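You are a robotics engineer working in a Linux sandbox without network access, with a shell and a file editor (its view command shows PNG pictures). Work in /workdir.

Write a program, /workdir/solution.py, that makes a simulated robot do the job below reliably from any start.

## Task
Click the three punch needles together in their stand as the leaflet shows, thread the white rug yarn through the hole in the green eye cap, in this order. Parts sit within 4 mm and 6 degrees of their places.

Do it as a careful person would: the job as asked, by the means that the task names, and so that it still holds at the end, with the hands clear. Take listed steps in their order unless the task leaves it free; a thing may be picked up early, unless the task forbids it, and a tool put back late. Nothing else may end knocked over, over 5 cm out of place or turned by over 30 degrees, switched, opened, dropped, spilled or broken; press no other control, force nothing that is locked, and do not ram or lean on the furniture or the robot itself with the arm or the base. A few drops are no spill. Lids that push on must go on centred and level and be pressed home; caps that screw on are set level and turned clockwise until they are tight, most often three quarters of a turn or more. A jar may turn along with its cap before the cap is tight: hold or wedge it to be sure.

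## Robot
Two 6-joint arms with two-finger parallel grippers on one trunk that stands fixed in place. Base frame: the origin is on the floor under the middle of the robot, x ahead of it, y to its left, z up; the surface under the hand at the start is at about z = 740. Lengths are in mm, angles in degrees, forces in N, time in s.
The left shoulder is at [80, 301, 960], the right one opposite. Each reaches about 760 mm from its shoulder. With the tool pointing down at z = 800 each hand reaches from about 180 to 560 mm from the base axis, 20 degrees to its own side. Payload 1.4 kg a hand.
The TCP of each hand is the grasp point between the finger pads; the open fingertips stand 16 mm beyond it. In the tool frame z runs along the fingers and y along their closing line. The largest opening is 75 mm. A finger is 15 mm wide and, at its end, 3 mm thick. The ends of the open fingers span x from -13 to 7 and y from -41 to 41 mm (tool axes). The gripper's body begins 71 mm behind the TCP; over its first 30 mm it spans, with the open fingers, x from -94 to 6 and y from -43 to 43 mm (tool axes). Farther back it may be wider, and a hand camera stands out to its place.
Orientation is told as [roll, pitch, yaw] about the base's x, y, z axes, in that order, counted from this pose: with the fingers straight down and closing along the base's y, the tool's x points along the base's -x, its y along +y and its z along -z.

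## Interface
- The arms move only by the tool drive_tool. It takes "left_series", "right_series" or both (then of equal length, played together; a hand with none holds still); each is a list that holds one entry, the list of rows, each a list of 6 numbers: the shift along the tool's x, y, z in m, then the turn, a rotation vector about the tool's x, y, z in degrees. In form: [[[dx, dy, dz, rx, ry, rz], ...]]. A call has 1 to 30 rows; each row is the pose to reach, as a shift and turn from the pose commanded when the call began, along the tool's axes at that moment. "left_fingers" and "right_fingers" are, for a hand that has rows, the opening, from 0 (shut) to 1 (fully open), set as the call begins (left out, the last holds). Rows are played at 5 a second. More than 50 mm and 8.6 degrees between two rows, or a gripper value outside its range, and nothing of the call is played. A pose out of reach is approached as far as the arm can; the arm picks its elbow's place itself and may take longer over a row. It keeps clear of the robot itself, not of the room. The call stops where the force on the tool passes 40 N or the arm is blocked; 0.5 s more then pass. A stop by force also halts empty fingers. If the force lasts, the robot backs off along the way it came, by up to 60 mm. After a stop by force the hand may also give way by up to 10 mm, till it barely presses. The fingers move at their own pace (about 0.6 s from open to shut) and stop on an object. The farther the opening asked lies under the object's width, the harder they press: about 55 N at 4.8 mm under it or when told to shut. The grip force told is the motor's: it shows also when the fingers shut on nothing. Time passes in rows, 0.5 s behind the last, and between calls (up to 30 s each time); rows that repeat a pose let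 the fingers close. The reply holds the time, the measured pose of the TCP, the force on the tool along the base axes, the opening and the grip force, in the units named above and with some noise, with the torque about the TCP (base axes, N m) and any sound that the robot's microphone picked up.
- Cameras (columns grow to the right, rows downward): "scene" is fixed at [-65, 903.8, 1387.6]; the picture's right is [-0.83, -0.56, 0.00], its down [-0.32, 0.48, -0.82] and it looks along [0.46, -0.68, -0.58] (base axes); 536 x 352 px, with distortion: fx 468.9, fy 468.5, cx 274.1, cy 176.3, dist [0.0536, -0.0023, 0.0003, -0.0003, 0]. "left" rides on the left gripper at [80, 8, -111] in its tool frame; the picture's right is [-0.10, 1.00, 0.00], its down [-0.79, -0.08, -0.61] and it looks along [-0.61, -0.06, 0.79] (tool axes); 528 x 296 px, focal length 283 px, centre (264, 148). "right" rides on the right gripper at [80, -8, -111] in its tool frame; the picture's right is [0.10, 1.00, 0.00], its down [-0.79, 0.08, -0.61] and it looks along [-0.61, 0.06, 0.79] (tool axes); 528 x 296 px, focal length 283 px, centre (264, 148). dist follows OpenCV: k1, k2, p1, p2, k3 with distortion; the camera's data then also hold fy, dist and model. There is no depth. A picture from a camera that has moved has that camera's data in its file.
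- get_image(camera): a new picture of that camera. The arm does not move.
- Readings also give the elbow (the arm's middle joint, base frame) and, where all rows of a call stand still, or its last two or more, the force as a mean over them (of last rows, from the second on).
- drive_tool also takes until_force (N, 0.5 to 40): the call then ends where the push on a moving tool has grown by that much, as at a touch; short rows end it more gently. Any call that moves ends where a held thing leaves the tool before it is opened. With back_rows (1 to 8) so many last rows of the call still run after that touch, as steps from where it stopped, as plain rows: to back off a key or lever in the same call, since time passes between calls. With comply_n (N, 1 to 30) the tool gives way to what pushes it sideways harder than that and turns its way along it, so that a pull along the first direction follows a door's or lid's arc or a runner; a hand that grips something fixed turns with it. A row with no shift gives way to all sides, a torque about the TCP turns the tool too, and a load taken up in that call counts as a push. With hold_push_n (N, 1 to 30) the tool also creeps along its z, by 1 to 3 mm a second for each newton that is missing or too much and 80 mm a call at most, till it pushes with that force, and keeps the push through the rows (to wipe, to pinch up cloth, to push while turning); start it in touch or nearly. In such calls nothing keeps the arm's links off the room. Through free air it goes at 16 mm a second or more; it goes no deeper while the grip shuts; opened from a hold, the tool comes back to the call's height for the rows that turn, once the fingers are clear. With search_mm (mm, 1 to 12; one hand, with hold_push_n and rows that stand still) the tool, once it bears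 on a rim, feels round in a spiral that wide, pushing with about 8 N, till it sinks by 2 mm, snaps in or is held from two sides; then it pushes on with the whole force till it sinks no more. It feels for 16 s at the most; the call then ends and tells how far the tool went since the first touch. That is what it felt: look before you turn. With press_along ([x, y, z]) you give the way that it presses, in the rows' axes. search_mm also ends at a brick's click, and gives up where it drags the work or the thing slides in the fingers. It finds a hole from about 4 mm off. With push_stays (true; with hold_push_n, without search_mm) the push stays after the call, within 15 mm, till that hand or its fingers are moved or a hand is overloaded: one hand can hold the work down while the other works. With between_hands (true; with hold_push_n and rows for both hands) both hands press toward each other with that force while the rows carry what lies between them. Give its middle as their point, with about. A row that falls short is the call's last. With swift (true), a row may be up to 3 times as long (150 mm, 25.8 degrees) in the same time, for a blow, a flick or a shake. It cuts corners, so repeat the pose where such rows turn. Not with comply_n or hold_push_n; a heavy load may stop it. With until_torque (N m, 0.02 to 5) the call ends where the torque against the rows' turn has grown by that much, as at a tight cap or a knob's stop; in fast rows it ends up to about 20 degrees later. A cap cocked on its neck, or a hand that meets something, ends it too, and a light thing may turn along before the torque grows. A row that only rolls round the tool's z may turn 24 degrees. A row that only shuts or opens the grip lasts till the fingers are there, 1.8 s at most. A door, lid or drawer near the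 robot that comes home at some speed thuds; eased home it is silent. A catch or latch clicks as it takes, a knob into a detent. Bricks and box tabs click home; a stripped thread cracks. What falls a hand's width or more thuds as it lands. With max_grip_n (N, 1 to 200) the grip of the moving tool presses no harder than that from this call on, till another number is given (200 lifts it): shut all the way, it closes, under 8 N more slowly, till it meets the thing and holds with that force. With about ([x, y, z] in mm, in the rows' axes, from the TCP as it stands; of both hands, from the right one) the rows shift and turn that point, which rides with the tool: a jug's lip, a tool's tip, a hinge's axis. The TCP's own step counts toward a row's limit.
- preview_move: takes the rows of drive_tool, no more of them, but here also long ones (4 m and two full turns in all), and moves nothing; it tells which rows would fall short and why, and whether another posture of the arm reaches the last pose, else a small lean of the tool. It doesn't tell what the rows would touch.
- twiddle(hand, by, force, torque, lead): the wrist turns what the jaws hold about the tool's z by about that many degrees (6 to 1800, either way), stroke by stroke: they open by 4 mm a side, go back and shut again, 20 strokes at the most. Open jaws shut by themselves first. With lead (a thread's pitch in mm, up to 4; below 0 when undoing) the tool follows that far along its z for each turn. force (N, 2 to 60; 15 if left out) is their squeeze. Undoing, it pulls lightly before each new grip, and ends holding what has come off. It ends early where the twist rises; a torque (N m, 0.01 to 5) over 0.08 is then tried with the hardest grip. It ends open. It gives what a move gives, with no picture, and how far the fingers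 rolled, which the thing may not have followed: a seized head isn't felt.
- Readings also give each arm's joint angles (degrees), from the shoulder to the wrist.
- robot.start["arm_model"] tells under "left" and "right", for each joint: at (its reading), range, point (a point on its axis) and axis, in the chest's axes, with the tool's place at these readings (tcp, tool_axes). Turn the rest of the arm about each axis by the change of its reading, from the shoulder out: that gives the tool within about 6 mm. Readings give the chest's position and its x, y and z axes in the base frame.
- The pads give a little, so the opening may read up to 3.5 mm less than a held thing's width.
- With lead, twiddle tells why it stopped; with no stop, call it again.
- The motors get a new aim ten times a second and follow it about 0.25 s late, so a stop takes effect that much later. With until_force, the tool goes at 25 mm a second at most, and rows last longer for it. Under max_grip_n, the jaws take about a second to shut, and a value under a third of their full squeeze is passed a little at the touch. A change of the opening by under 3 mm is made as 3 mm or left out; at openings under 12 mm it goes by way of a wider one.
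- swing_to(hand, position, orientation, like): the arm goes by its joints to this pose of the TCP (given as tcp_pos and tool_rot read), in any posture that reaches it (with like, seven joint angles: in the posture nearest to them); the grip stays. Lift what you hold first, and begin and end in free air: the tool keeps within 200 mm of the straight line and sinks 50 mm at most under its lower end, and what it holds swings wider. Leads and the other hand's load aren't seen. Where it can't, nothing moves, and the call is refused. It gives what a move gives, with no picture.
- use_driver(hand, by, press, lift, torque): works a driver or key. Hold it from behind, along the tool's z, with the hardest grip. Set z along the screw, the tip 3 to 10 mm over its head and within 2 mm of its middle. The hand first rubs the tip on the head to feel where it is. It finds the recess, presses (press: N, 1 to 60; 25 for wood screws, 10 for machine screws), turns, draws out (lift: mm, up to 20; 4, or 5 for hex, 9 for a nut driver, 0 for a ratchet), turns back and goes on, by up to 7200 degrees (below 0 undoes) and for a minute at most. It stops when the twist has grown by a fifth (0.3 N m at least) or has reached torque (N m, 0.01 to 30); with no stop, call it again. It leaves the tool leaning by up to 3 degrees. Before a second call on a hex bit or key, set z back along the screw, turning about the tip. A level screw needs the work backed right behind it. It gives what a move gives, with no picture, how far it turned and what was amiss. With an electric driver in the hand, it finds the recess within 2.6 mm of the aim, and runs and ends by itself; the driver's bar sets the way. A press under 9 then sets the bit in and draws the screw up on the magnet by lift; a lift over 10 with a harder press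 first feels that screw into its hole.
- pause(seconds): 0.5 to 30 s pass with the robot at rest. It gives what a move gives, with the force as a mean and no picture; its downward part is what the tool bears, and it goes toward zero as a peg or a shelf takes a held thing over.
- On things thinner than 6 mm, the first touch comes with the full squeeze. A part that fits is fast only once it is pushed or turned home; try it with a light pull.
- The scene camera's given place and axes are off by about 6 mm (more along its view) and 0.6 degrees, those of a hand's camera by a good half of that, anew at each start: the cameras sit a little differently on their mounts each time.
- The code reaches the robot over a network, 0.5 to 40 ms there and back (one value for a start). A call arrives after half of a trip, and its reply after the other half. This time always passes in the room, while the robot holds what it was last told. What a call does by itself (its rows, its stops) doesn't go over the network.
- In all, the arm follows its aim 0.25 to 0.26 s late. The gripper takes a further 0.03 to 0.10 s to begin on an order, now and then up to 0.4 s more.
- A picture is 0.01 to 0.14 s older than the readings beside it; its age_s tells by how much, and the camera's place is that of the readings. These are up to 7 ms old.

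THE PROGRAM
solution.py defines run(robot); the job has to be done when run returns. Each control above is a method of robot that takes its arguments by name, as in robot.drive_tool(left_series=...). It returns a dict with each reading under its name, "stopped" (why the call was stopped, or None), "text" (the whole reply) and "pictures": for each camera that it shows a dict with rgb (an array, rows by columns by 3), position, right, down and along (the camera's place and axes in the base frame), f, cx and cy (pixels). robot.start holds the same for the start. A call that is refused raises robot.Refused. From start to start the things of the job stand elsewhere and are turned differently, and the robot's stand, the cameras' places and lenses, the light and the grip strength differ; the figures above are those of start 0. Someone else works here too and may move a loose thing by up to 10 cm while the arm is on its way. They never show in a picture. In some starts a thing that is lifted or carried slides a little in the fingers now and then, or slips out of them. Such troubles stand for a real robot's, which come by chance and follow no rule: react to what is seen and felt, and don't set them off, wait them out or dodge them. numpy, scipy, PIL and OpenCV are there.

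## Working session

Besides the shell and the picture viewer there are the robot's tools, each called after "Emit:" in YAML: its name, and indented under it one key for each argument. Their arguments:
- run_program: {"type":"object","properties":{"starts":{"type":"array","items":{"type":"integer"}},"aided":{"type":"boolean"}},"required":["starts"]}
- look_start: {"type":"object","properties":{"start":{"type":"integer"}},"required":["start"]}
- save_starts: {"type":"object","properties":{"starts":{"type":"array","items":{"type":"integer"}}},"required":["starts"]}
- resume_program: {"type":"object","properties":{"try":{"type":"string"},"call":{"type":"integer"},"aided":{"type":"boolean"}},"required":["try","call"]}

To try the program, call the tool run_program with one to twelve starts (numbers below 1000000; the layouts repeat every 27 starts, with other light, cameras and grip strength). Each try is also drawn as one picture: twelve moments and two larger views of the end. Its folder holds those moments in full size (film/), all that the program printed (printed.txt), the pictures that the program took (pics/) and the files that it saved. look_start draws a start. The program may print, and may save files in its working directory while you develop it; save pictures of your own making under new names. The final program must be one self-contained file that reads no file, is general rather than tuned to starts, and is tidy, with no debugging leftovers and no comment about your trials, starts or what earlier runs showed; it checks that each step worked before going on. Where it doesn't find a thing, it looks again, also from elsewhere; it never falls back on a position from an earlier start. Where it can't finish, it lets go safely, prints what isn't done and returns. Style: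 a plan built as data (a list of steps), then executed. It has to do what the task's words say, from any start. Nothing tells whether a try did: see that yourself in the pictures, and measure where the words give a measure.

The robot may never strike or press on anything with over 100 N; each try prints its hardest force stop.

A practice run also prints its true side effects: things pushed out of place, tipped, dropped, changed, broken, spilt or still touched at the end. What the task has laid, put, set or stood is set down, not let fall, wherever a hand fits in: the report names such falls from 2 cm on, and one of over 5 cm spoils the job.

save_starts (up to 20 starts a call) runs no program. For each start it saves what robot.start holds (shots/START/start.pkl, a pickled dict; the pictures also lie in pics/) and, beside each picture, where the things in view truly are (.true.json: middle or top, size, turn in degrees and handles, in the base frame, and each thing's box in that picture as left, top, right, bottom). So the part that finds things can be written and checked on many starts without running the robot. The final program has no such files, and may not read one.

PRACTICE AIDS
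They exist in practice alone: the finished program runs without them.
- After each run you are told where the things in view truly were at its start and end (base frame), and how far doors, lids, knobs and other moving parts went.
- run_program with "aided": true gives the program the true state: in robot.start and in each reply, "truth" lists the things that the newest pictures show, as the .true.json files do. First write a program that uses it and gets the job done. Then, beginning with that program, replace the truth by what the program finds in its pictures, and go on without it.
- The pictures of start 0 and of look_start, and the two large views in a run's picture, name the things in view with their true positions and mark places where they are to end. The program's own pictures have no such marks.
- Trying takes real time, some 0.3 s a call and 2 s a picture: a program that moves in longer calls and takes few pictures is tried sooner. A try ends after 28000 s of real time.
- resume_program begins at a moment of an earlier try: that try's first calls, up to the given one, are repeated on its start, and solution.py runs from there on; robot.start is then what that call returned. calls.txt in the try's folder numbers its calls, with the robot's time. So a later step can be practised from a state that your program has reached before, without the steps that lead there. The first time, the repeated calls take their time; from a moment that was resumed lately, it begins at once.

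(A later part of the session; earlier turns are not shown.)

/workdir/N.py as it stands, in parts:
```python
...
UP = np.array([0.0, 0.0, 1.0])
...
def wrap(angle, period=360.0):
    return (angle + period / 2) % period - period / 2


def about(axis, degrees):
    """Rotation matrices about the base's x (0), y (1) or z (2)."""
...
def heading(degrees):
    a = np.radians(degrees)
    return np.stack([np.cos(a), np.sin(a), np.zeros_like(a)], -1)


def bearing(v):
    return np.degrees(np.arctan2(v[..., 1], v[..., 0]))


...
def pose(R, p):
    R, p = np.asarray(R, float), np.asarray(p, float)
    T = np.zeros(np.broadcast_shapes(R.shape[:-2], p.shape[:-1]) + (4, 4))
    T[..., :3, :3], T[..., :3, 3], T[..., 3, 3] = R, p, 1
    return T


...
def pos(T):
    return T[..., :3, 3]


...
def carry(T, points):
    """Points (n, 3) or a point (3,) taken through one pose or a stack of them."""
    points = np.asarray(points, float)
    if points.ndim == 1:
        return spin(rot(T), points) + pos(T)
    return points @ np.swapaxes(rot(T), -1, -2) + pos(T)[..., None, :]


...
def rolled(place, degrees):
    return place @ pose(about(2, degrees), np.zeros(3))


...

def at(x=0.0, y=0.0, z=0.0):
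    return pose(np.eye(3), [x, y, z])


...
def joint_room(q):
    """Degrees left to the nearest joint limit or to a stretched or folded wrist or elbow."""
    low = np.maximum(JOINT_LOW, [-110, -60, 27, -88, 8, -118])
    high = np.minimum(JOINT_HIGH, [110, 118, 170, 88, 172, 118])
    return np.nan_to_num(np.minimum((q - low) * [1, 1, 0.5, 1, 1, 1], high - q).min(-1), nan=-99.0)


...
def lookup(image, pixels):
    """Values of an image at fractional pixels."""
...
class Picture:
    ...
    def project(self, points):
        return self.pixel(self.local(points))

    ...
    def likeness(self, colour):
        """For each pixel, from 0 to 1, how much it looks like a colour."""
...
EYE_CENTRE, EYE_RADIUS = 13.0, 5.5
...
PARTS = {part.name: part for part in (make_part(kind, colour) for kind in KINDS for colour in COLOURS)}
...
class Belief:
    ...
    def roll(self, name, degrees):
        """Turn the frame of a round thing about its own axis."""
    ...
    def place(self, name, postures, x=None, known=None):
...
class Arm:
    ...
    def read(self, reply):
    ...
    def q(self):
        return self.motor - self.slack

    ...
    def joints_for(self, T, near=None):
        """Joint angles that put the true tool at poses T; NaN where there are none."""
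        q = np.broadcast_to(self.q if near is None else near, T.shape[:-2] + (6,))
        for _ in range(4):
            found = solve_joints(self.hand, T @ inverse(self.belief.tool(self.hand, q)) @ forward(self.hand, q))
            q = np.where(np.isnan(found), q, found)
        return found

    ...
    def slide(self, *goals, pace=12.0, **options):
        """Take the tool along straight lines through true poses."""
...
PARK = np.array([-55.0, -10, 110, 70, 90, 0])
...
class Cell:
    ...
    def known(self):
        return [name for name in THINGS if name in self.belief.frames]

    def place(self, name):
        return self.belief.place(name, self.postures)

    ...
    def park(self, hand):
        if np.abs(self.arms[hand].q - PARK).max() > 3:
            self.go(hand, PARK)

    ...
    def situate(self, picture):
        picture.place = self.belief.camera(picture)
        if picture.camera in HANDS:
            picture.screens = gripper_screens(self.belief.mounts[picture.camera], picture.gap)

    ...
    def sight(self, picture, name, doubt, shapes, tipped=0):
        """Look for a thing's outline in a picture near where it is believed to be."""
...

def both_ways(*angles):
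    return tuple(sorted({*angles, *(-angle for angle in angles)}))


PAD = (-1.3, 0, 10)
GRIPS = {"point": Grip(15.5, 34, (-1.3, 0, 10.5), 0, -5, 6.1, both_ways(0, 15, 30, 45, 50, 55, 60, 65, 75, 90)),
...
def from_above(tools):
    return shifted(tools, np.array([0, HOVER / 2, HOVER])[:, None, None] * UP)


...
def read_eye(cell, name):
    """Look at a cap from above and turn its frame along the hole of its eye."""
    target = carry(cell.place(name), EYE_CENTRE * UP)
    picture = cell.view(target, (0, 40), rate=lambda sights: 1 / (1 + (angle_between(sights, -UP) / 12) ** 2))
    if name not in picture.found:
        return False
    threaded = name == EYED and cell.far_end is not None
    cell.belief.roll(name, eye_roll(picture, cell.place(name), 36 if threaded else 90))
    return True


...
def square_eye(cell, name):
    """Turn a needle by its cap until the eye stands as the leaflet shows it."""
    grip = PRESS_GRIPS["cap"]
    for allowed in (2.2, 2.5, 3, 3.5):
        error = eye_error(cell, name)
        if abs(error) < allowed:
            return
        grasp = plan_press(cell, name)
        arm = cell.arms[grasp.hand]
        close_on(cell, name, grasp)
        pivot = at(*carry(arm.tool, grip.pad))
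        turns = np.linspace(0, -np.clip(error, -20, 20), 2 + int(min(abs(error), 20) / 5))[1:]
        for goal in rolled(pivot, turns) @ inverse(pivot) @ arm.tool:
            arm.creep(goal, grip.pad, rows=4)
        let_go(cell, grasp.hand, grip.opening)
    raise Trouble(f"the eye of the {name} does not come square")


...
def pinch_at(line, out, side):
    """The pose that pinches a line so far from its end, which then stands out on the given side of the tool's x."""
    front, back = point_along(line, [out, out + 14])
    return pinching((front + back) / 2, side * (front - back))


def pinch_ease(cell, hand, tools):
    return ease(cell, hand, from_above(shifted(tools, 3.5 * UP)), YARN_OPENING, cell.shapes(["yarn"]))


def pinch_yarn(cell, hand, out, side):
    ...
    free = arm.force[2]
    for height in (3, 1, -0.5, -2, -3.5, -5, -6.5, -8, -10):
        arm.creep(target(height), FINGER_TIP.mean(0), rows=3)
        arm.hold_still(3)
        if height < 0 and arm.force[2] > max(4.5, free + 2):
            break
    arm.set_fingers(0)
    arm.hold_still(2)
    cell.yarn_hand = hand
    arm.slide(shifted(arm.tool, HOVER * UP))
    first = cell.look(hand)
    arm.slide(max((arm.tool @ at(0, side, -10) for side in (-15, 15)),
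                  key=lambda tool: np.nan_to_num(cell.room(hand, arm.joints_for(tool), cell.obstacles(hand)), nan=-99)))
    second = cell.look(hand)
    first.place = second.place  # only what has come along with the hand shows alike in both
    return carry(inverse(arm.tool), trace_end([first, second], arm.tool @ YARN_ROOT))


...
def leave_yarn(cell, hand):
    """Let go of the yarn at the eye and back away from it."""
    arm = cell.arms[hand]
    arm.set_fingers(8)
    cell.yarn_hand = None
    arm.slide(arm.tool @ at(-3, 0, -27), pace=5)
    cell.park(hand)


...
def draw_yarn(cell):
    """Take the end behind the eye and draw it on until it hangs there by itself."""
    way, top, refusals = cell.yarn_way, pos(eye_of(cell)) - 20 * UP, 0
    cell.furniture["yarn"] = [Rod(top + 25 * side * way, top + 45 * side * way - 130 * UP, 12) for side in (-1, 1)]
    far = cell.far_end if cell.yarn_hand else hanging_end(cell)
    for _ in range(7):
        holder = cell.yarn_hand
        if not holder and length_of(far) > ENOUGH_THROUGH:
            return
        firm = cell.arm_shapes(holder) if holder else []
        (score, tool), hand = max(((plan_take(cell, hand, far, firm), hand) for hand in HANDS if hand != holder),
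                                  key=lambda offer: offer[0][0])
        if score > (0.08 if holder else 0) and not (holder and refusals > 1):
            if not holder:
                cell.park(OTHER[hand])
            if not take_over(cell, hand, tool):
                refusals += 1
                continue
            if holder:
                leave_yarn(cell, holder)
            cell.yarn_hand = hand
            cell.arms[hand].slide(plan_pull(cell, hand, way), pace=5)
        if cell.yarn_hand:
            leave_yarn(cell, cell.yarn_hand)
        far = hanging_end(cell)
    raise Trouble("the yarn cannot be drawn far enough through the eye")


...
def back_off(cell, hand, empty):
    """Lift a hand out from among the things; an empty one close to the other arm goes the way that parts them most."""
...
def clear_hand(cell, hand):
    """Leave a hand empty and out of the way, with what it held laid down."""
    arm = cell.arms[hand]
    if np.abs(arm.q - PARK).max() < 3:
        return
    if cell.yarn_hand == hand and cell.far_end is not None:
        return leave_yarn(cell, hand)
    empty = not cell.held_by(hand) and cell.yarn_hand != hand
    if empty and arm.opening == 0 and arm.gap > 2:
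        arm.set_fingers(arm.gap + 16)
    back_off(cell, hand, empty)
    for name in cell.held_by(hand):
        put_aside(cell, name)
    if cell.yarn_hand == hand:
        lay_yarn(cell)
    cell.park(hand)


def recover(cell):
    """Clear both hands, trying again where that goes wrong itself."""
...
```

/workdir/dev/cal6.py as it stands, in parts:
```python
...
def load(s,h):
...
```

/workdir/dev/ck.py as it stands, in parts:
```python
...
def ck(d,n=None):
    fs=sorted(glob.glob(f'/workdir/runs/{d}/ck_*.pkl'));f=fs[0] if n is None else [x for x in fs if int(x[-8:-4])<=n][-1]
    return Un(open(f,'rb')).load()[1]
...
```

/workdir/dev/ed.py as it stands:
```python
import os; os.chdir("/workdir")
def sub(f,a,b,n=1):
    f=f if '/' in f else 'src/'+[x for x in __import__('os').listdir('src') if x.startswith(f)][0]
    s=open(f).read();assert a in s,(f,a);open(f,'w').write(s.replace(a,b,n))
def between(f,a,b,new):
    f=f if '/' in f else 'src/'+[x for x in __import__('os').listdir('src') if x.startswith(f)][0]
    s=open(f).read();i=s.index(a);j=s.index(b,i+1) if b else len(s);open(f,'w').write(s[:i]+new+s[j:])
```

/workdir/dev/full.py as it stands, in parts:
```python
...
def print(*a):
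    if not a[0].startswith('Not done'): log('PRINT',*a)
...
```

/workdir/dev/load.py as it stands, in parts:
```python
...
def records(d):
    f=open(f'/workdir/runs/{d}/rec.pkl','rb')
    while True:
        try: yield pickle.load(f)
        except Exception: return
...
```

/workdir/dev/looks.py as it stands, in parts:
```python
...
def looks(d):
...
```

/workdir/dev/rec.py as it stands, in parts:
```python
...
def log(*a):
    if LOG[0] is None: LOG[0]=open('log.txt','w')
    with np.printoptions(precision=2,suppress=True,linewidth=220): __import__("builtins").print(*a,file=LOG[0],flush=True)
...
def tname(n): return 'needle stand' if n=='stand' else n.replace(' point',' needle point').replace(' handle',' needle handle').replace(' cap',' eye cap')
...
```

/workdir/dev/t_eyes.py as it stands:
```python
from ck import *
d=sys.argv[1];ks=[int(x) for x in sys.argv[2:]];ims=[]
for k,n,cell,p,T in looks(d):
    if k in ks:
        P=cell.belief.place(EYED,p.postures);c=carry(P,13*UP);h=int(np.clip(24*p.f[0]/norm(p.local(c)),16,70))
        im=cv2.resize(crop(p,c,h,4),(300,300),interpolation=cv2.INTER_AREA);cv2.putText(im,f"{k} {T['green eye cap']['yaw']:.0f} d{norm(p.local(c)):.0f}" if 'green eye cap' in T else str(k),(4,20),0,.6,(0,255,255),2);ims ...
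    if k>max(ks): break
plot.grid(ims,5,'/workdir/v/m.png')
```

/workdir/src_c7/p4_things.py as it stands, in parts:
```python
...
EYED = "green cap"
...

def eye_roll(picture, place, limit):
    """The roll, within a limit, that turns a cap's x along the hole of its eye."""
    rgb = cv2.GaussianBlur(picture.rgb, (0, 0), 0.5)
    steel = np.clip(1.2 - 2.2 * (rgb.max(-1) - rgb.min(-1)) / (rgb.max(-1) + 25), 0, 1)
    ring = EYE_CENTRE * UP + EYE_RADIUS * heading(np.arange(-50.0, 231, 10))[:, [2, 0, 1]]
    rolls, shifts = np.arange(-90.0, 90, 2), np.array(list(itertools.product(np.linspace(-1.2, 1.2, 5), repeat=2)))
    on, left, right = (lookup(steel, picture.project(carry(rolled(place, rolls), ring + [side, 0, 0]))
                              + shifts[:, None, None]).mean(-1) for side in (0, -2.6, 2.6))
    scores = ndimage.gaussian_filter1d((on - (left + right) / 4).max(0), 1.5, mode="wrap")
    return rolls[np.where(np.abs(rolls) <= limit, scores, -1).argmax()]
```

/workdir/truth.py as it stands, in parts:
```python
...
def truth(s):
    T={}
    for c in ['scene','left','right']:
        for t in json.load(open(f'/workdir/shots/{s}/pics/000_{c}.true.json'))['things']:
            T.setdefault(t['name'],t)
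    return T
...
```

View /workdir/v/m.png

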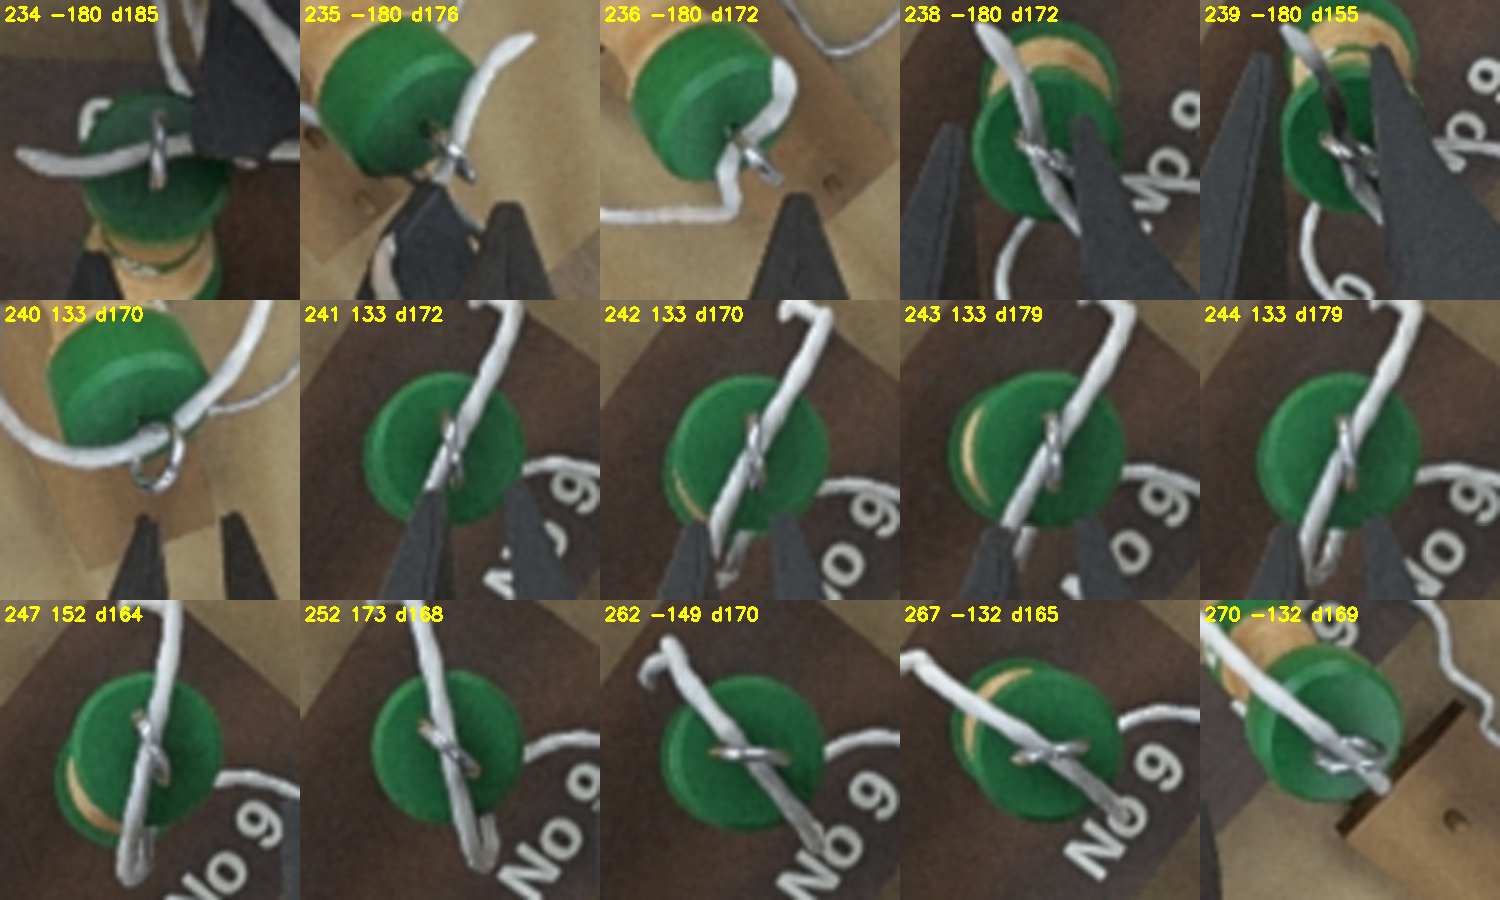

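```bash
cd /workdir/dev; export OMP_NUM_THREADS=1 OPENBLAS_NUM_THREADS=1; cat > t_eye2.py <<'E'
from ck import *
import re
# collect read_eye views: (picture, cap place with true yaw, threaded, colour)
data=[]
for d in sys.argv[1:]:
    L=open(f'/workdir/runs/{d}/log.txt').read().split('\n');want={};thr=False
    for a,b in zip(L,L[1:]):
        thr|='>check_eye' in a
    thr=False;name=None
    for l in L:
        thr|='>check_eye' in l
        if '>read_eye' in l: name=' '.join(l.split()[1:3])
        m=re.search(r'look (\d+)',l)
        if m and name: want[int(m[1])]=(name,thr);name=None
    for k,n,cell,p,T in looks(d):
        if k in want and tname(want[k][0]) in T and want[k][0] in cell.known():
            n=want[k][0];p.place=p.after;P=cell.belief.place(n,p.postures);yaw=T[tname(n)]['yaw']
            yaw+=wrap(bearing(cell.belief.place('stand',p.postures)[:3,0])-TR.truth(int(d.split('start')[1])%27)['needle stand']['yaw'])
            cell.situate(p);s=cell.sight(p,n,np.eye(6),[]);P=p.place@s.relative
            p.maps={};data.append((d,k,p,pose(about(2,yaw),pos(P)),want[k][1],PARTS[n].colour))
pickle.dump(data,open('/tmp/eyes.pkl','wb'));print(len(data),sum(x[4] for x in data))
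E
python3 t_eye2.py 034_start2 034_start9 031_start0 034_start1
cat > t_eye3.py <<'E'
from ck import *
data=pickle.load(open('/tmp/eyes.pkl','rb'))
def roll2(picture,place,colour,w,mode,side=.25,r=(8.3,10.5),z=10.):
    rgb = cv2.GaussianBlur(picture.rgb, (0, 0), 0.5)
    steel = np.clip(1.2 - 2.2 * (rgb.max(-1) - rgb.min(-1)) / (rgb.max(-1) + 25), 0, 1)
    if mode==1: steel=1-picture.likeness(colour)
    if mode==2: steel=(steel+1-picture.likeness(colour))/2
    ring = EYE_CENTRE * UP + EYE_RADIUS * heading(np.arange(-50.0, 231, 10))[:, [2, 0, 1]]
    rolls, shifts = np.arange(-90.0, 90, 2), np.array(list(itertools.product(np.linspace(-1.2, 1.2, 5), repeat=2)))
    f=lambda P:lookup(steel, picture.project(carry(rolled(place, rolls), P))+ shifts[:, None, None]).mean(-1)
    on, left, right = (f(ring + [side, 0, 0]) for side in (0, -2.6, 2.6))
    ext=f(np.array([(0,s*y,z) for s in (-1,1) for y in np.linspace(*r,3)]))
    scores = ndimage.gaussian_filter1d((on - (left + right)*side-w*ext).max(0), 1.5, mode="wrap")
    return rolls[scores.argmax()]
if __name__=='__main__':
  for mode,w,side in itertools.product((0,1,2),(0,.2,.4,.7),(.25,)):
    e=np.array([roll2(p,P,c,w,mode,side) for d,k,p,P,t,c in data]);t=np.array([x[4] for x in data])
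    print(mode,w,side,'plain rms %.1f max %.0f'%(np.sqrt(np.mean(e[~t]**2)),np.abs(e[~t]).max()),'thr',e[t].astype(int).tolist())
E
python3 t_eye3.py
```

```text
82 25
0 0 0.25 plain rms 1.6 max 4 thr [-40, -40, -38, -40, -40, -38, -42, -40, -42, -46, -46, -46, -46, -48, -46, -50, -50, -50, 56, 56, 58, 60, 58, 56, 58]
0 0.2 0.25 plain rms 1.6 max 4 thr [-2, -2, -2, 0, 2, 4, 2, -2, 2, 0, 4, 2, 0, 2, 2, 2, 0, 0, 70, 70, 72, 72, 0, -2, -2]
0 0.4 0.25 plain rms 1.4 max 4 thr [-2, -2, -2, 0, 2, 4, 2, -2, 2, 2, 4, 2, 0, 2, 2, 0, 2, 0, 72, 72, 74, 74, 0, -2, -2]
0 0.7 0.25 plain rms 1.4 max 4 thr [-2, 0, -2, -2, 2, 4, 2, 0, 4, 2, 4, 2, 0, 2, 2, 0, 2, 0, 74, 74, 76, 76, -2, -2, -2]
1 0 0.25 plain rms 1.1 max 2 thr [-36, -36, -34, -36, -36, -36, -38, -36, -38, -44, -44, -44, -44, -44, -44, -48, -46, -46, 56, 56, 56, 56, 56, 56, 56]
1 0.2 0.25 plain rms 1.1 max 2 thr [-20, -18, -20, -2, 0, -2, 0, -4, -2, -2, -46, -2, -2, 0, 0, 0, -2, -2, 0, 66, 68, -2, -2, -2, -2]
1 0.4 0.25 plain rms 1.1 max 2 thr [-16, -6, -16, -2, 0, -2, 0, -4, -2, -2, 0, -2, -2, 0, 0, 0, -2, -2, 70, 70, 70, 70, -2, -2, -2]
1 0.7 0.25 plain rms 1.1 max 2 thr [-14, -6, -14, -2, 0, -2, 0, -4, -2, -2, 0, -2, -2, 0, 0, 0, -2, -2, 72, 72, 72, 72, -2, -2, -2]
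2 0 0.25 plain rms 1.2 max 4 thr [-38, -38, -36, -38, -38, -38, -40, -38, -38, -46, -44, -46, -44, -46, -46, -48, -48, -48, 56, 56, 58, 58, 56, 56, 56]
2 0.2 0.25 plain rms 1.1 max 2 thr [-4, -4, -22, 0, 0, 0, 0, -4, -2, -2, 2, 0, -2, 2, 0, 0, 0, -2, 68, 68, 70, 68, -2, -2, -2]
2 0.4 0.25 plain rms 1.1 max 2 thr [-4, -4, -4, 0, 0, 0, 0, -4, -2, -2, 2, 0, -2, 2, 0, 0, 0, -2, 70, 72, 72, 72, -2, -2, -2]
2 0.7 0.25 plain rms 1.1 max 2 thr [-4, -4, -4, 0, 0, 0, 0, -4, -2, 0, 2, 0, -2, 2, 0, 0, 0, -2, 72, 72, 74, 74, -2, -2, -2]
```

```bash
cd /workdir/dev; export OMP_NUM_THREADS=1 OPENBLAS_NUM_THREADS=1; python3 t_eyes.py 034_start9 285 286 287 288 289 290 293 296 298 299 300 301 305 309 311;  grep -v "^ *fingers\|checkpoint" ../runs/034_start9/log.txt | sed -n '/look 296/,$p' | grep -v "look\|read_eye"| cut -c1-130
```

```text
   beyond None
  >beyond_eye [call 1108]
     trace 37 47mm [[-0.0, 0.0, 0.0], [18.0, 6.5, 15.0], [36.0, 16.5, 20.0]]
   beyond 47
>check_eye [call 1112]
  >square_eye green cap [call 1112]
    >eye_error green cap [call 1112]
     eye error -20.0
    >plan_press green cap [call 1120]
     -> left p20 r30 s0.25
    >close_on green cap left p20 r30 s0.25 w24 o44 d20 k0.0 [call 1120]
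    >eye_error green cap [call 1136]
     eye error -0.0
  >beyond_eye [call 1142]
   beyond None
  >beyond_eye [call 1146]
     trace 55 61mm [[0.0, -0.0, 0.0], [27.0, 8.5, -5.0], [54.0, 6.0, 6.3]]
   beyond 61
END calls 1152 t 1750 cpu 125 fails 7 left 0 []
```

View /workdir/v/m.png

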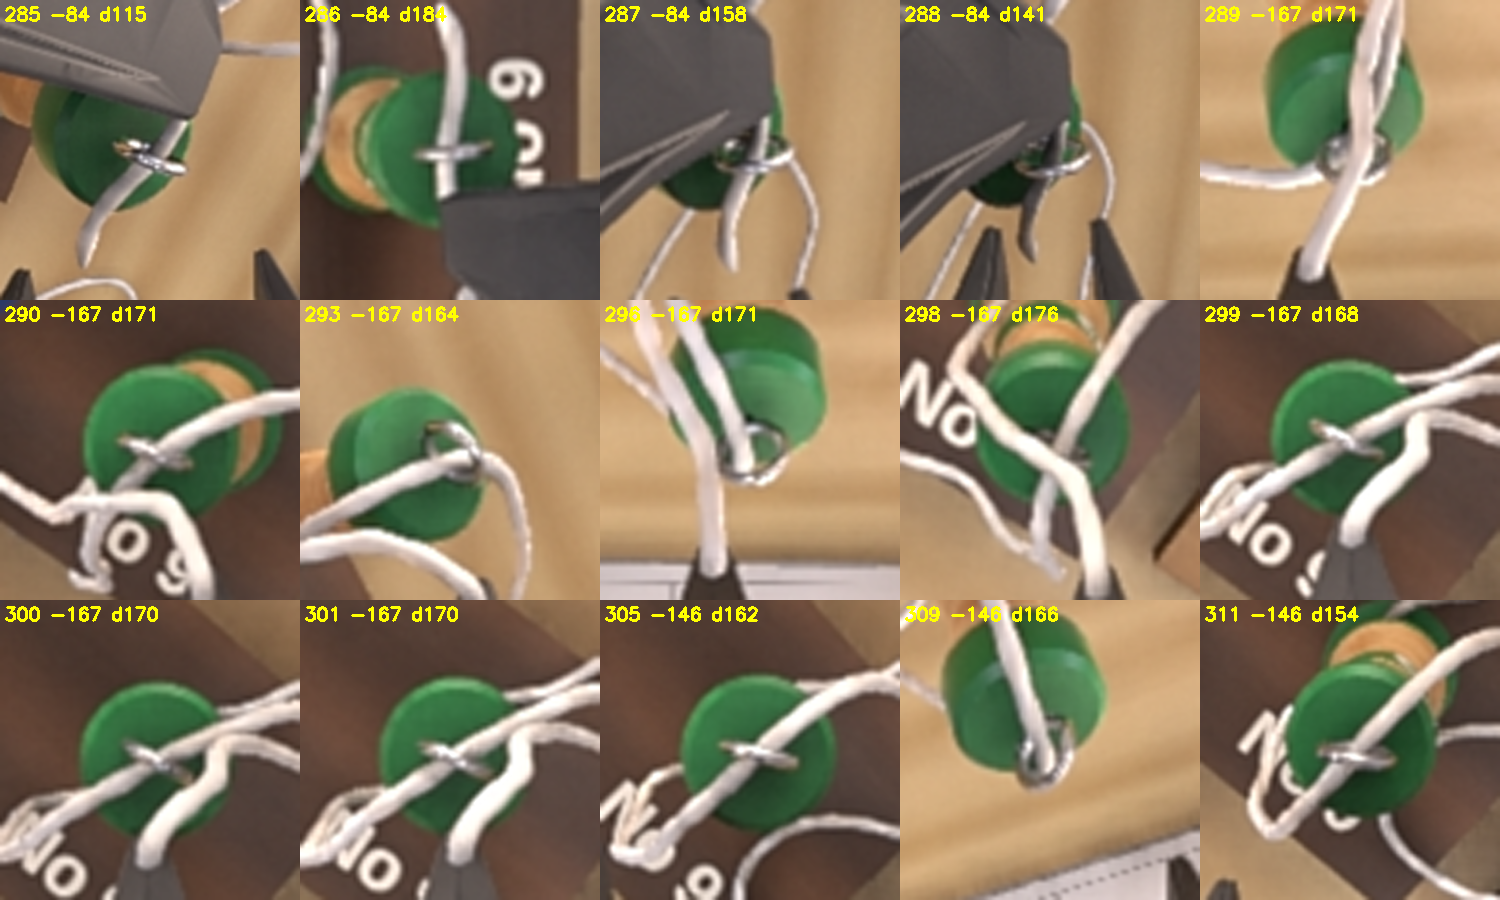

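```bash
cd /workdir/dev; export OMP_NUM_THREADS=1 OPENBLAS_NUM_THREADS=1; python3 - <<'E'
from ed import *
s=open('src/p4_things.py').read();s=s[:s.index('def eye_roll')]+'''def eye_roll(picture, place, colour):
    """The roll that turns a cap's x along the hole of its eye; unlike yarn, the ring ends before the cap's rim."""
    rgb = cv2.GaussianBlur(picture.rgb, (0, 0), 0.5)
    steel = np.clip(1.2 - 2.2 * (rgb.max(-1) - rgb.min(-1)) / (rgb.max(-1) + 25), 0, 1) - picture.likeness(colour)
    ring = EYE_CENTRE * UP + EYE_RADIUS * heading(np.arange(-50.0, 231, 10))[:, [2, 0, 1]]
    ends = np.array([(0, y, EYE_CENTRE - 3) for y in both_ways(8.3, 9.4, 10.5)])
    rolls, shifts = np.arange(-90.0, 90, 1.5), np.array(list(itertools.product(np.linspace(-1.2, 1.2, 5), repeat=2)))
    scores = sum(weight * lookup(steel, picture.project(carry(rolled(place, rolls), points)) + shifts[:, None, None]).mean(-1)
                 for points, weight in ((ring, 1), (ring + [2.6, 0, 0], -0.25), (ring - [2.6, 0, 0], -0.25), (ends, -0.4)))
    return rolls[ndimage.gaussian_filter1d(scores.max(0), 2, mode="wrap").argmax()]
''';open('src/p4_things.py','w').write(s)
sub('p9','''def both_ways(*angles):
    return tuple(sorted({*angles, *(-angle for angle in angles)}))


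''','')
sub('p1','def at(x=0.0','''def both_ways(*values):
    return tuple(sorted({*values, *(-value for value in values)}))


def at(x=0.0''')
sub('pa','''    threaded = name == EYED and cell.far_end is not None
    cell.belief.roll(name, eye_roll(picture, cell.place(name), 36 if threaded else 90))''','''    cell.belief.roll(name, eye_roll(picture, cell.place(name), PARTS[name].colour))''')
sub('pa','for allowed in (2.2, 2.5, 3, 3.5):','for allowed in (2.2, 2.2, 2.4, 2.6, 2.8, 3, 3.2, 3.5):')
sub('pc','''    cell.yarn_hand = None
    arm.slide(arm.tool @ at(-3, 0, -27), pace=5)
    cell.park(hand)
''','''    if cell.yarn_hand == hand:
        cell.yarn_hand = None
    arm.slide(arm.tool @ at(-3, 0, -27), pace=5)
    back_off(cell, hand, True)
    cell.park(hand)
''')
sub('pc','''            if holder:
                leave_yarn(cell, holder)
            cell.yarn_hand = hand
''','''            cell.yarn_hand = hand
            if holder:
                leave_yarn(cell, holder)
''')
E
cd ../runs; grep -v "^ *fingers\|checkpoint" 034_start1/log.txt | cut -c1-170 > /tmp/l; grep -B4 -A1 "stopped short" /tmp/l | head -40; sed -n '/>take_yarn/,$p' /tmp/l | head -12; grep -n "stopp\|reach" 034_start1/calls.txt | head; cat ../dev/calls.py
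```

```text
  look 18 l found 0 missed [] 
  look 19 r found 0 missed [] 
  look 20 r found 0 missed [] 
  look 21 r found 0 missed [] 
  TROUBLE the right arm stopped short
PRINT Could not look the table over: the right arm stopped short
>recover [call 58]
--
  >pick blue point left p-49 r100 s0.06 w3 o29 d4 k-45 [call 329]
    >close_on blue point left p-49 r100 s0.06 w3 o29 d4 k-45 [call 329]
      look 114 l found 1 missed [] blue point: 28/35 moved 0.3 err [-0.7  0.6  0. ] tilt 90/90 yaw -179 z 748
      look 115 l found 0 missed [] blue point: - moved 0.0 err [-0.7  0.6  0. ] tilt 90/90 yaw -179 z 748
    TROUBLE the left arm stopped short
  TROUBLE the left arm stopped short
PRINT Could not put the blue point in its place: the left arm stopped short
>recover [call 340]
>take_yarn [call 980]
   feed left 0.22 ('in', 43)
   feed right 0.94 ('out', 79)
  >find_yarn [call 980]
    look 277 r found 0 missed [] red cap: - moved 0.0 err [-0.1 -0.3 -0.2] tilt 0/0 yaw 172 z 896
   yarn end [ 582. -195.  742.] dir -91 len 708
  TROUBLE the end of the yarn cannot be taken
PRINT Could not take the end of the yarn: the end of the yarn cannot be taken
>recover [call 984]
>take_yarn [call 986]
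   feed left 0.23 ('in', 40)
   feed right 0.94 ('out', 81)
from load import *
d,hand,a,b=sys.argv[1],sys.argv[2],int(sys.argv[3]),int(sys.argv[4])
for i,(n,kw,r) in enumerate(records(d)):
    if a<=i<=b and n=='drive_tool' and hand+'_series' in kw: print(i,np.shape(kw[hand+'_series'])[1],r[hand+'_tcp_pos'],r[hand+'_tool_rot'],r.get(hand+'_mean force') or r[hand+'_ft_force'],r[hand+'_finger_gap'],np.delete(r[hand+'_joint angles'],2).round().astype(int),r.get('heard') or '')
```

```bash
cd /workdir/dev; export OMP_NUM_THREADS=1 OPENBLAS_NUM_THREADS=1; python3 - <<'E'
from ck import *
for i,(n,kw,r) in enumerate(records('034_start1')):
    if isinstance(r,dict) and (r.get('stopped') or 'out of reach' in r.get('text','')): print(i,r.get('stopped'),[l[:260] for l in r['text'].split('\n')[:2]])
    if i>400: break
c=ck('034_start1',990)
for a in c.arms.values(): a.motor=PARK.copy()
print({k:pos(v[0].place).round() for k,v in c.furniture.items() if hasattr(v[0],'place')})
for out in (32,70,110,160,220,300):
  for side in (1,-1):
    T=pinch_at(c.yarn,out,side);q=c.arms['right'].joints_for(from_above(T[None]));print(out,side,pos(T).round(),q[0,0].round(),joint_room(q).min().round(),pinch_ease(c,'right',T[None]).round(2))
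E
python3 calls.py 034_start1 right 50 58;python3 calls.py 034_start1 left 329 341
```

```text
58 None ['time: 130.6', 'left_tcp_pos: [185.9, 482.7, 994.3]']
340 stopped in row 3 (left hand): the held thing left the tool; the commanded pose is now the measured one ['time: 663.8', 'left_tcp_pos: [677.0, 516.6, 785.6]']
{'leaflet': array([861., 262., 864.]), 'skein': array([733., -70., 775.]), 'point block': array([599., 407., 760.]), 'handle rest': array([515.,  -5., 745.]), 'beyond': array([650., 755., 740.])}
32 1 [ 583. -158.  756.] [ 19.  nan  nan  nan  89. -78.] -99.0 [0.]
32 -1 [ 583. -155.  756.] [11. nan nan nan 89. 93.] -99.0 [0.]
70 1 [ 591. -123.  756.] [ 21.  nan  nan  nan  89. -42.] -99.0 [0.]
70 -1 [ 592. -121.  756.] [ 15.  nan  nan  nan  89. 131.] -99.0 [0.]
110 1 [ 622. -124.  756.] [13. nan nan nan 89. 66.] -99.0 [0.]
110 -1 [ 623. -126.  756.] [  21.   nan   nan   nan   89. -106.] -99.0 [0.]
160 1 [ 637. -171.  756.] [ 8. nan nan nan 89. 76.] -99.0 [0.]
160 -1 [ 638. -173.  756.] [ 16.  nan  nan  nan  89. -96.] -99.0 [0.]
220 1 [ 684. -189.  756.] [ 12.  nan  nan  nan  89. -23.] -99.0 [0.]
220 -1 [ 686. -188.  756.] [  8.  nan  nan  nan  89. 154.] -99.0 [0.]
300 1 [ 687. -118.  756.] [ 20.  nan  nan  nan  89. -91.] -99.0 [0.]
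300 -1 [ 686. -115.  756.] [12. nan nan nan 89. 82.] -99.0 [0.]
50 27 [305.9, 85.8, 998.4] [-1.5, -18.2, 76.2] [-5.8, -9.1, -5.3] 0.0 [ 58  38  49  75  86 -18] 
52 29 [412.6, 110.8, 933.2] [9.5, 53.4, -59.5] [3.2, 1.0, 0.9] 0.0 [ 32  49  70  43  38 106] 
54 1 [411.5, 109.9, 929.8] [7.8, 53.8, -60.9] [-3.92, -1.37, 0.46] 74.9 [ 32  49  70  43  38 106] 
55 7 [459.7, 36.5, 1007.6] [36.8, 48.7, -35.4] [-0.6, 0.0, -1.1] 74.9 [22 45 62 54 34 85] 
57 30 [372.0, 127.2, 903.9] [-24.2, -13.1, 95.5] [1.1, 1.7, 0.0] 74.9 [ 60  46  61  48 102 -35] 
58 19 [275.5, 219.9, 1008.6] [-20.2, 56.8, 168.2] [0.5, -1.2, 0.6] 74.9 [  84   47   61   45  145 -110] 
330 1 [633.7, 502.2, 825.4] [33.8, -12.1, -67.4] [-1.43, -0.3, 0.86] 29.1 [-17  55  68  22  83 -79] 
331 25 [676.3, 515.5, 826.5] [-17.5, -44.5, 58.4] [-3.3, -1.4, 1.5] 29.1 [-18  65  50  19 102  28] 
333 7 [673.4, 515.1, 783.2] [-16.6, -43.9, 57.8] [-3.8, -1.0, 1.3] 29.1 [-18  69  52  14 102  28] 
335 4 [676.8, 515.2, 778.5] [-17.7, -44.1, 58.5] [5.3, 0.6, -0.2] 29.1 [-18  70  52  13 101  28] 
336 1 [676.1, 516.3, 775.9] [-17.5, -44.3, 58.8] [6.4, 2.8, -1.3] 29.1 [-18  70  52  12 102  28] 
337 1 [675.3, 516.6, 774.9] [-17.0, -44.3, 58.3] [5.0, 1.0, 0.6] 29.1 [-18  70  52  12 102  28] 
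338 1 [675.8, 517.1, 775.3] [-17.0, -44.5, 58.2] [0.23, -0.45, 1.82] 2.2 [-18  70  52  12 102  28] 
339 2 [675.8, 517.1, 775.3] [-17.0, -44.5, 58.2] [0.45, -0.32, 1.52] 1.9 [-18  70  52  12 102  28] 
340 7 [677.0, 516.6, 785.6] [-17.2, -44.7, 58.4] [-5.4, -1.2, 0.8] 0.0 [-18  69  52  13 102  28] 
341 9 [678.5, 517.1, 830.5] [-17.3, -44.7, 58.4] [-1.3, -1.1, -1.5] 0.0 [-18  66  48  20 102  28] 
```

```bash
cd /workdir/dev; export OMP_NUM_THREADS=1 OPENBLAS_NUM_THREADS=1; python3 - <<'E'
from ck import *
for i,(n,kw,r) in enumerate(records('034_start1')):
    if i==58: print([l[:400] for l in r['text'].split('\n') if 'reach' in l]);break
E
grep -v "^ *fingers\|checkpoint" ../runs/034_start9/log.txt | sed -n '/>set_in_place blue point/,/>set_in_place red point/p' | grep -v ">confirm\|>note_parts\|>locate\|^ *->" | sed 's/missed \[\]//; s/found //' | cut -c1-125 | head -90
```

```text
['right hand out of reach, approached as far as the arm can: row 18 (row 18: the arm would meet the other arm; short by 8.0 mm and 3.0 degrees)']
>set_in_place blue point [call 59]
      look 23 l 1  blue point: 70/71 moved 0.1 err [0.6 1.5 0.1] tilt 90/90 yaw -161 z 748
      look 24 l 1  blue point: 63/70 moved 0.0 err [0.6 1.5 0.1] tilt 90/90 yaw -161 z 748
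   direct left 65 270.0 0.22
  >pick blue point left p65 r270 s0.22 w15.5 o34 d6.1 k0.0 [call 63]
    >close_on blue point left p65 r270 s0.22 w15.5 o34 d6.1 k0.0 [call 63]
      look 25 l 3  blue point: 72/72 moved 0.3 err [0.7 2.  0.2] tilt 90/90 yaw -161 z 748
      look 26 l 1  blue point: 62/70 moved 0.0 err [0.8 2.  0.1] tilt 90/90 yaw -161 z 748
    look 27 l 3  blue point: 42/45 moved 0.8 err [0.4 2.1 0.1] tilt 89/90 yaw -161 z 795
  >seat blue point [call 73]
    look 28 l 4  blue point: 20/26 moved 1.9 err [-0.7  0.1  0.3] tilt 1/2 yaw 3 z 836
    look 29 r 3 missed ['green point', 'blue cap'] blue point: 18/21 moved 1.1 err [-0.7  0.2 -0.1] tilt 3/2 yaw 2 z 823
    look 30 l 2  blue point: 11/20 moved 0.2 err [-0.6  0.3 -0. ] tilt 3/2 yaw 2 z 823
    look 31 r 3 missed ['green point', 'blue cap'] blue point: 21/24 moved 1.0 err [-0.8  0.2  0.5] tilt 0/1 yaw 2 z 818
    look 32 l 2  blue point: 14/24 moved 1.4 err [-0.8 -1.1  1. ] tilt 0/1 yaw 2 z 818
    look 33 r 3 missed ['blue cap'] blue point: 19/21 moved 0.2 err [-0.9  0.3  0.8] tilt 1/1 yaw 3 z 815
    look 34 l 2  blue point: 16/24 moved 1.3 err [-0.9 -0.9  1.2] tilt 1/1 yaw 3 z 815
    look 35 l 2  blue point: 14/19 moved 1.4 err [-0.7 -0.9  0.5] tilt 0/0 yaw 3 z 829
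    look 36 r 6  blue point: 18/21 moved 0.2 err [-0.9  0.1  0.9] tilt 1/0 yaw 3 z 824
    look 37 l 2  blue point: 15/23 moved 1.0 err [-0.8 -0.8  1.2] tilt 1/0 yaw 3 z 824
    look 38 r 6  blue point: 19/21 moved 0.8 err [-0.8  0.1  0.8] tilt 1/0 yaw 3 z 824
    look 39 l 2  blue point: 16/25 moved 0.3 err [-1.1 -0.1  0.9] tilt 0/0 yaw 3 z 824
    look 40 r 6  blue point: 21/24 moved 1.4 err [-1.6 -0.1  0.9] tilt 3/2 yaw 3 z 817
    look 41 l 2  blue point: 18/26 moved 1.1 err [-1.3 -1.1  1.2] tilt 3/2 yaw 3 z 817
    look 42 r 6  blue point: 21/24 moved 0.7 err [-1.1 -0.3 -0.2] tilt 0/1 yaw 3 z 817
    look 43 l 2  blue point: 18/23 moved 1.0 err [-1.  -1.1  0.5] tilt 0/1 yaw 3 z 817
    look 44 l 2 missed ['green handle'] blue point: 22/25 moved 1.3 err [-1.2 -0.8  0.3] tilt 0/2 yaw 2 z 828
    look 45 r 5  blue point: 19/22 moved 0.2 err [-0.6  0.1  0.4] tilt 2/2 yaw 3 z 826
    look 46 l 2  blue point: 16/24 moved 0.2 err [-0.7  0.   0.5] tilt 2/2 yaw 3 z 826
    look 47 r 5  blue point: 21/24 moved 0.3 err [-0.7 -0.1  0.3] tilt 4/2 yaw 3 z 826
    look 48 l 2  blue point: 17/25 moved 0.4 err [-0.3  0.1  0.5] tilt 3/2 yaw 3 z 826
    look 49 r 5  blue point: 19/21 moved 0.3 err [-0.7 -0.   0.9] tilt 2/1 yaw 3 z 817
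    look 50 l 2  blue point: 13/26 moved 0.1 err [-0.6  0.   0.9] tilt 2/1 yaw 3 z 817
    look 51 r 5  blue point: 19/21 moved 0.4 err [-0.1  1.2  0.8] tilt 3/2 yaw 4 z 815
    look 52 l 0 missed ['stand', 'blue point'] blue point: - moved 0.8 err [0.  0.5 1.3] tilt 3/2 yaw 4 z 815
    TROUBLE the blue point does not go on
  TROUBLE the blue point does not go on
PRINT Could not put the blue point in its place: the blue point does not go on
>recover [call 158]
  >put_aside blue point [call 161]
    >lay_down blue point [call 161]
      look 53 l 2  blue point: 41/49 moved 1.5 err [-0.3  1.3  0.1] tilt 90/85 yaw -169 z 800
>set_in_place blue point [call 170]
      look 54 l 4  blue point: 67/71 moved 2.9 err [0.4 1.4 0.3] tilt 90/90 yaw -169 z 748
      look 55 l 3  blue point: 49/69 moved 0.1 err [0.5 1.4 0.4] tilt 90/90 yaw -169 z 748
   direct left 60 270.0 1.2
  >pick blue point left p60 r270 s1.20 w15.5 o34 d6.1 k0.0 [call 174]
    >close_on blue point left p60 r270 s1.20 w15.5 o34 d6.1 k0.0 [call 174]
      look 56 l 4  blue point: 70/72 moved 0.2 err [0.6 1.4 0.4] tilt 91/90 yaw -169 z 748
      look 57 l 1  blue point: 62/70 moved 0.1 err [0.6 1.5 0.4] tilt 91/90 yaw -169 z 748
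    look 58 l 3  blue point: 53/53 moved 0.6 err [-0.6  0.9  1.3] tilt 92/90 yaw -169 z 798
  >seat blue point [call 184]
    look 59 l 2 missed ['blue handle', 'green handle'] blue point: 22/24 moved 1.2 err [-0.6  0.6 -0.6] tilt 0/1 yaw 56 z 840
    look 60 r 6  blue point: 20/21 moved 1.1 err [-0.   1.1  0.2] tilt 1/2 yaw 55 z 825
    look 61 l 3 missed ['green handle'] blue point: 27/29 moved 1.2 err [-0.2 -0.   0.1] tilt 1/2 yaw 55 z 825
    look 62 r 6  blue point: 20/20 moved 0.6 err [-0.4 -0.3 -0.2] tilt 2/1 yaw 55 z 818
    look 63 l 3 missed ['green handle'] blue point: 24/25 moved 0.9 err [-0.  -1.1 -0.2] tilt 2/1 yaw 55 z 818
    look 64 r 5  blue point: 19/20 moved 0.4 err [ 0.3  1.9 -0.9] tilt 0/4 yaw 54 z 817
    look 65 l 3 missed ['green handle'] blue point: 23/26 moved 1.7 err [0.3 0.5 0.2] tilt 0/4 yaw 54 z 817
  >check_place blue point [call 212]
    look 66 l 4 missed ['blue handle'] blue point: 30/38 moved 0.5 err [-0.6 -0.4  0.5] tilt 1/0 yaw 56 z 782
>set_in_place green point [call 214]
      look 67 l 3  green point: 69/76 moved 0.3 err [ 0.2 -0.8  0.2] tilt 90/90 yaw -56 z 748
      look 68 l 3  green point: 65/72 moved 0.1 err [ 0.3 -0.8  0.2] tilt 90/90 yaw -56 z 748
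   direct left -75 90.0 0.0
  >pick green point left p-75 r90 s0.40 w15.5 o34 d6.1 k0.0 [call 218]
    >close_on green point left p-75 r90 s0.40 w15.5 o34 d6.1 k0.0 [call 218]
      look 69 l 2  green point: 65/69 moved 0.3 err [ 0.4 -0.6  0.4] tilt 90/90 yaw -56 z 748
      look 70 l 1  green point: 59/66 moved 0.1 err [ 0.4 -0.6  0.3] tilt 90/90 yaw -56 z 748
    look 71 l 1 missed ['blue cap'] green point: 29/40 moved 0.7 err [ 0.6 -1.  -0.3] tilt 86/90 yaw -55 z 795
  >lay_down green point [call 233]
    look 72 l 5 missed ['green handle'] green point: 26/40 moved 0.6 err [-0.1 -0.5 -0.7] tilt 90/94 yaw -169 z 797
      look 73 l 2  green point: 64/71 moved 2.9 err [ 0.9 -0.2  0.2] tilt 90/90 yaw -171 z 748
      look 74 l 4  green point: 52/65 moved 0.2 err [ 1.1 -0.1  0.3] tilt 90/90 yaw -171 z 748
   direct left 60 270.0 1.2
  >pick green point left p60 r270 s1.20 w15.5 o34 d6.1 k0.0 [call 246]
    >close_on green point left p60 r270 s1.20 w15.5 o34 d6.1 k0.0 [call 246]
      look 75 l 2  green point: 75/76 moved 0.3 err [0.7 0.4 0.2] tilt 90/90 yaw -171 z 748
      look 76 l 2  green point: 75/75 moved 0.2 err [0.9 0.3 0.3] tilt 90/90 yaw -171 z 748
      TROUBLE something is in the way of the left hand
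    TROUBLE something is in the way of the left hand
  TROUBLE something is in the way of the left hand
PRINT Could not put the green point in its place: something is in the way of the left hand
>recover [call 253]
>set_in_place green point [call 255]
      look 77 l 2  green point: 60/76 moved 0.1 err [1.1 0.4 0.4] tilt 90/90 yaw -171 z 748
      look 78 l 1  green point: 65/71 moved 0.1 err [1.  0.5 0.4] tilt 90/90 yaw -171 z 748
   direct left -45 90.0 0.98
  >pick green point left p-45 r90 s0.98 w15.5 o34 d6.1 k0.0 [call 259]
    >close_on green point left p-45 r90 s0.98 w15.5 o34 d6.1 k0.0 [call 259]
```

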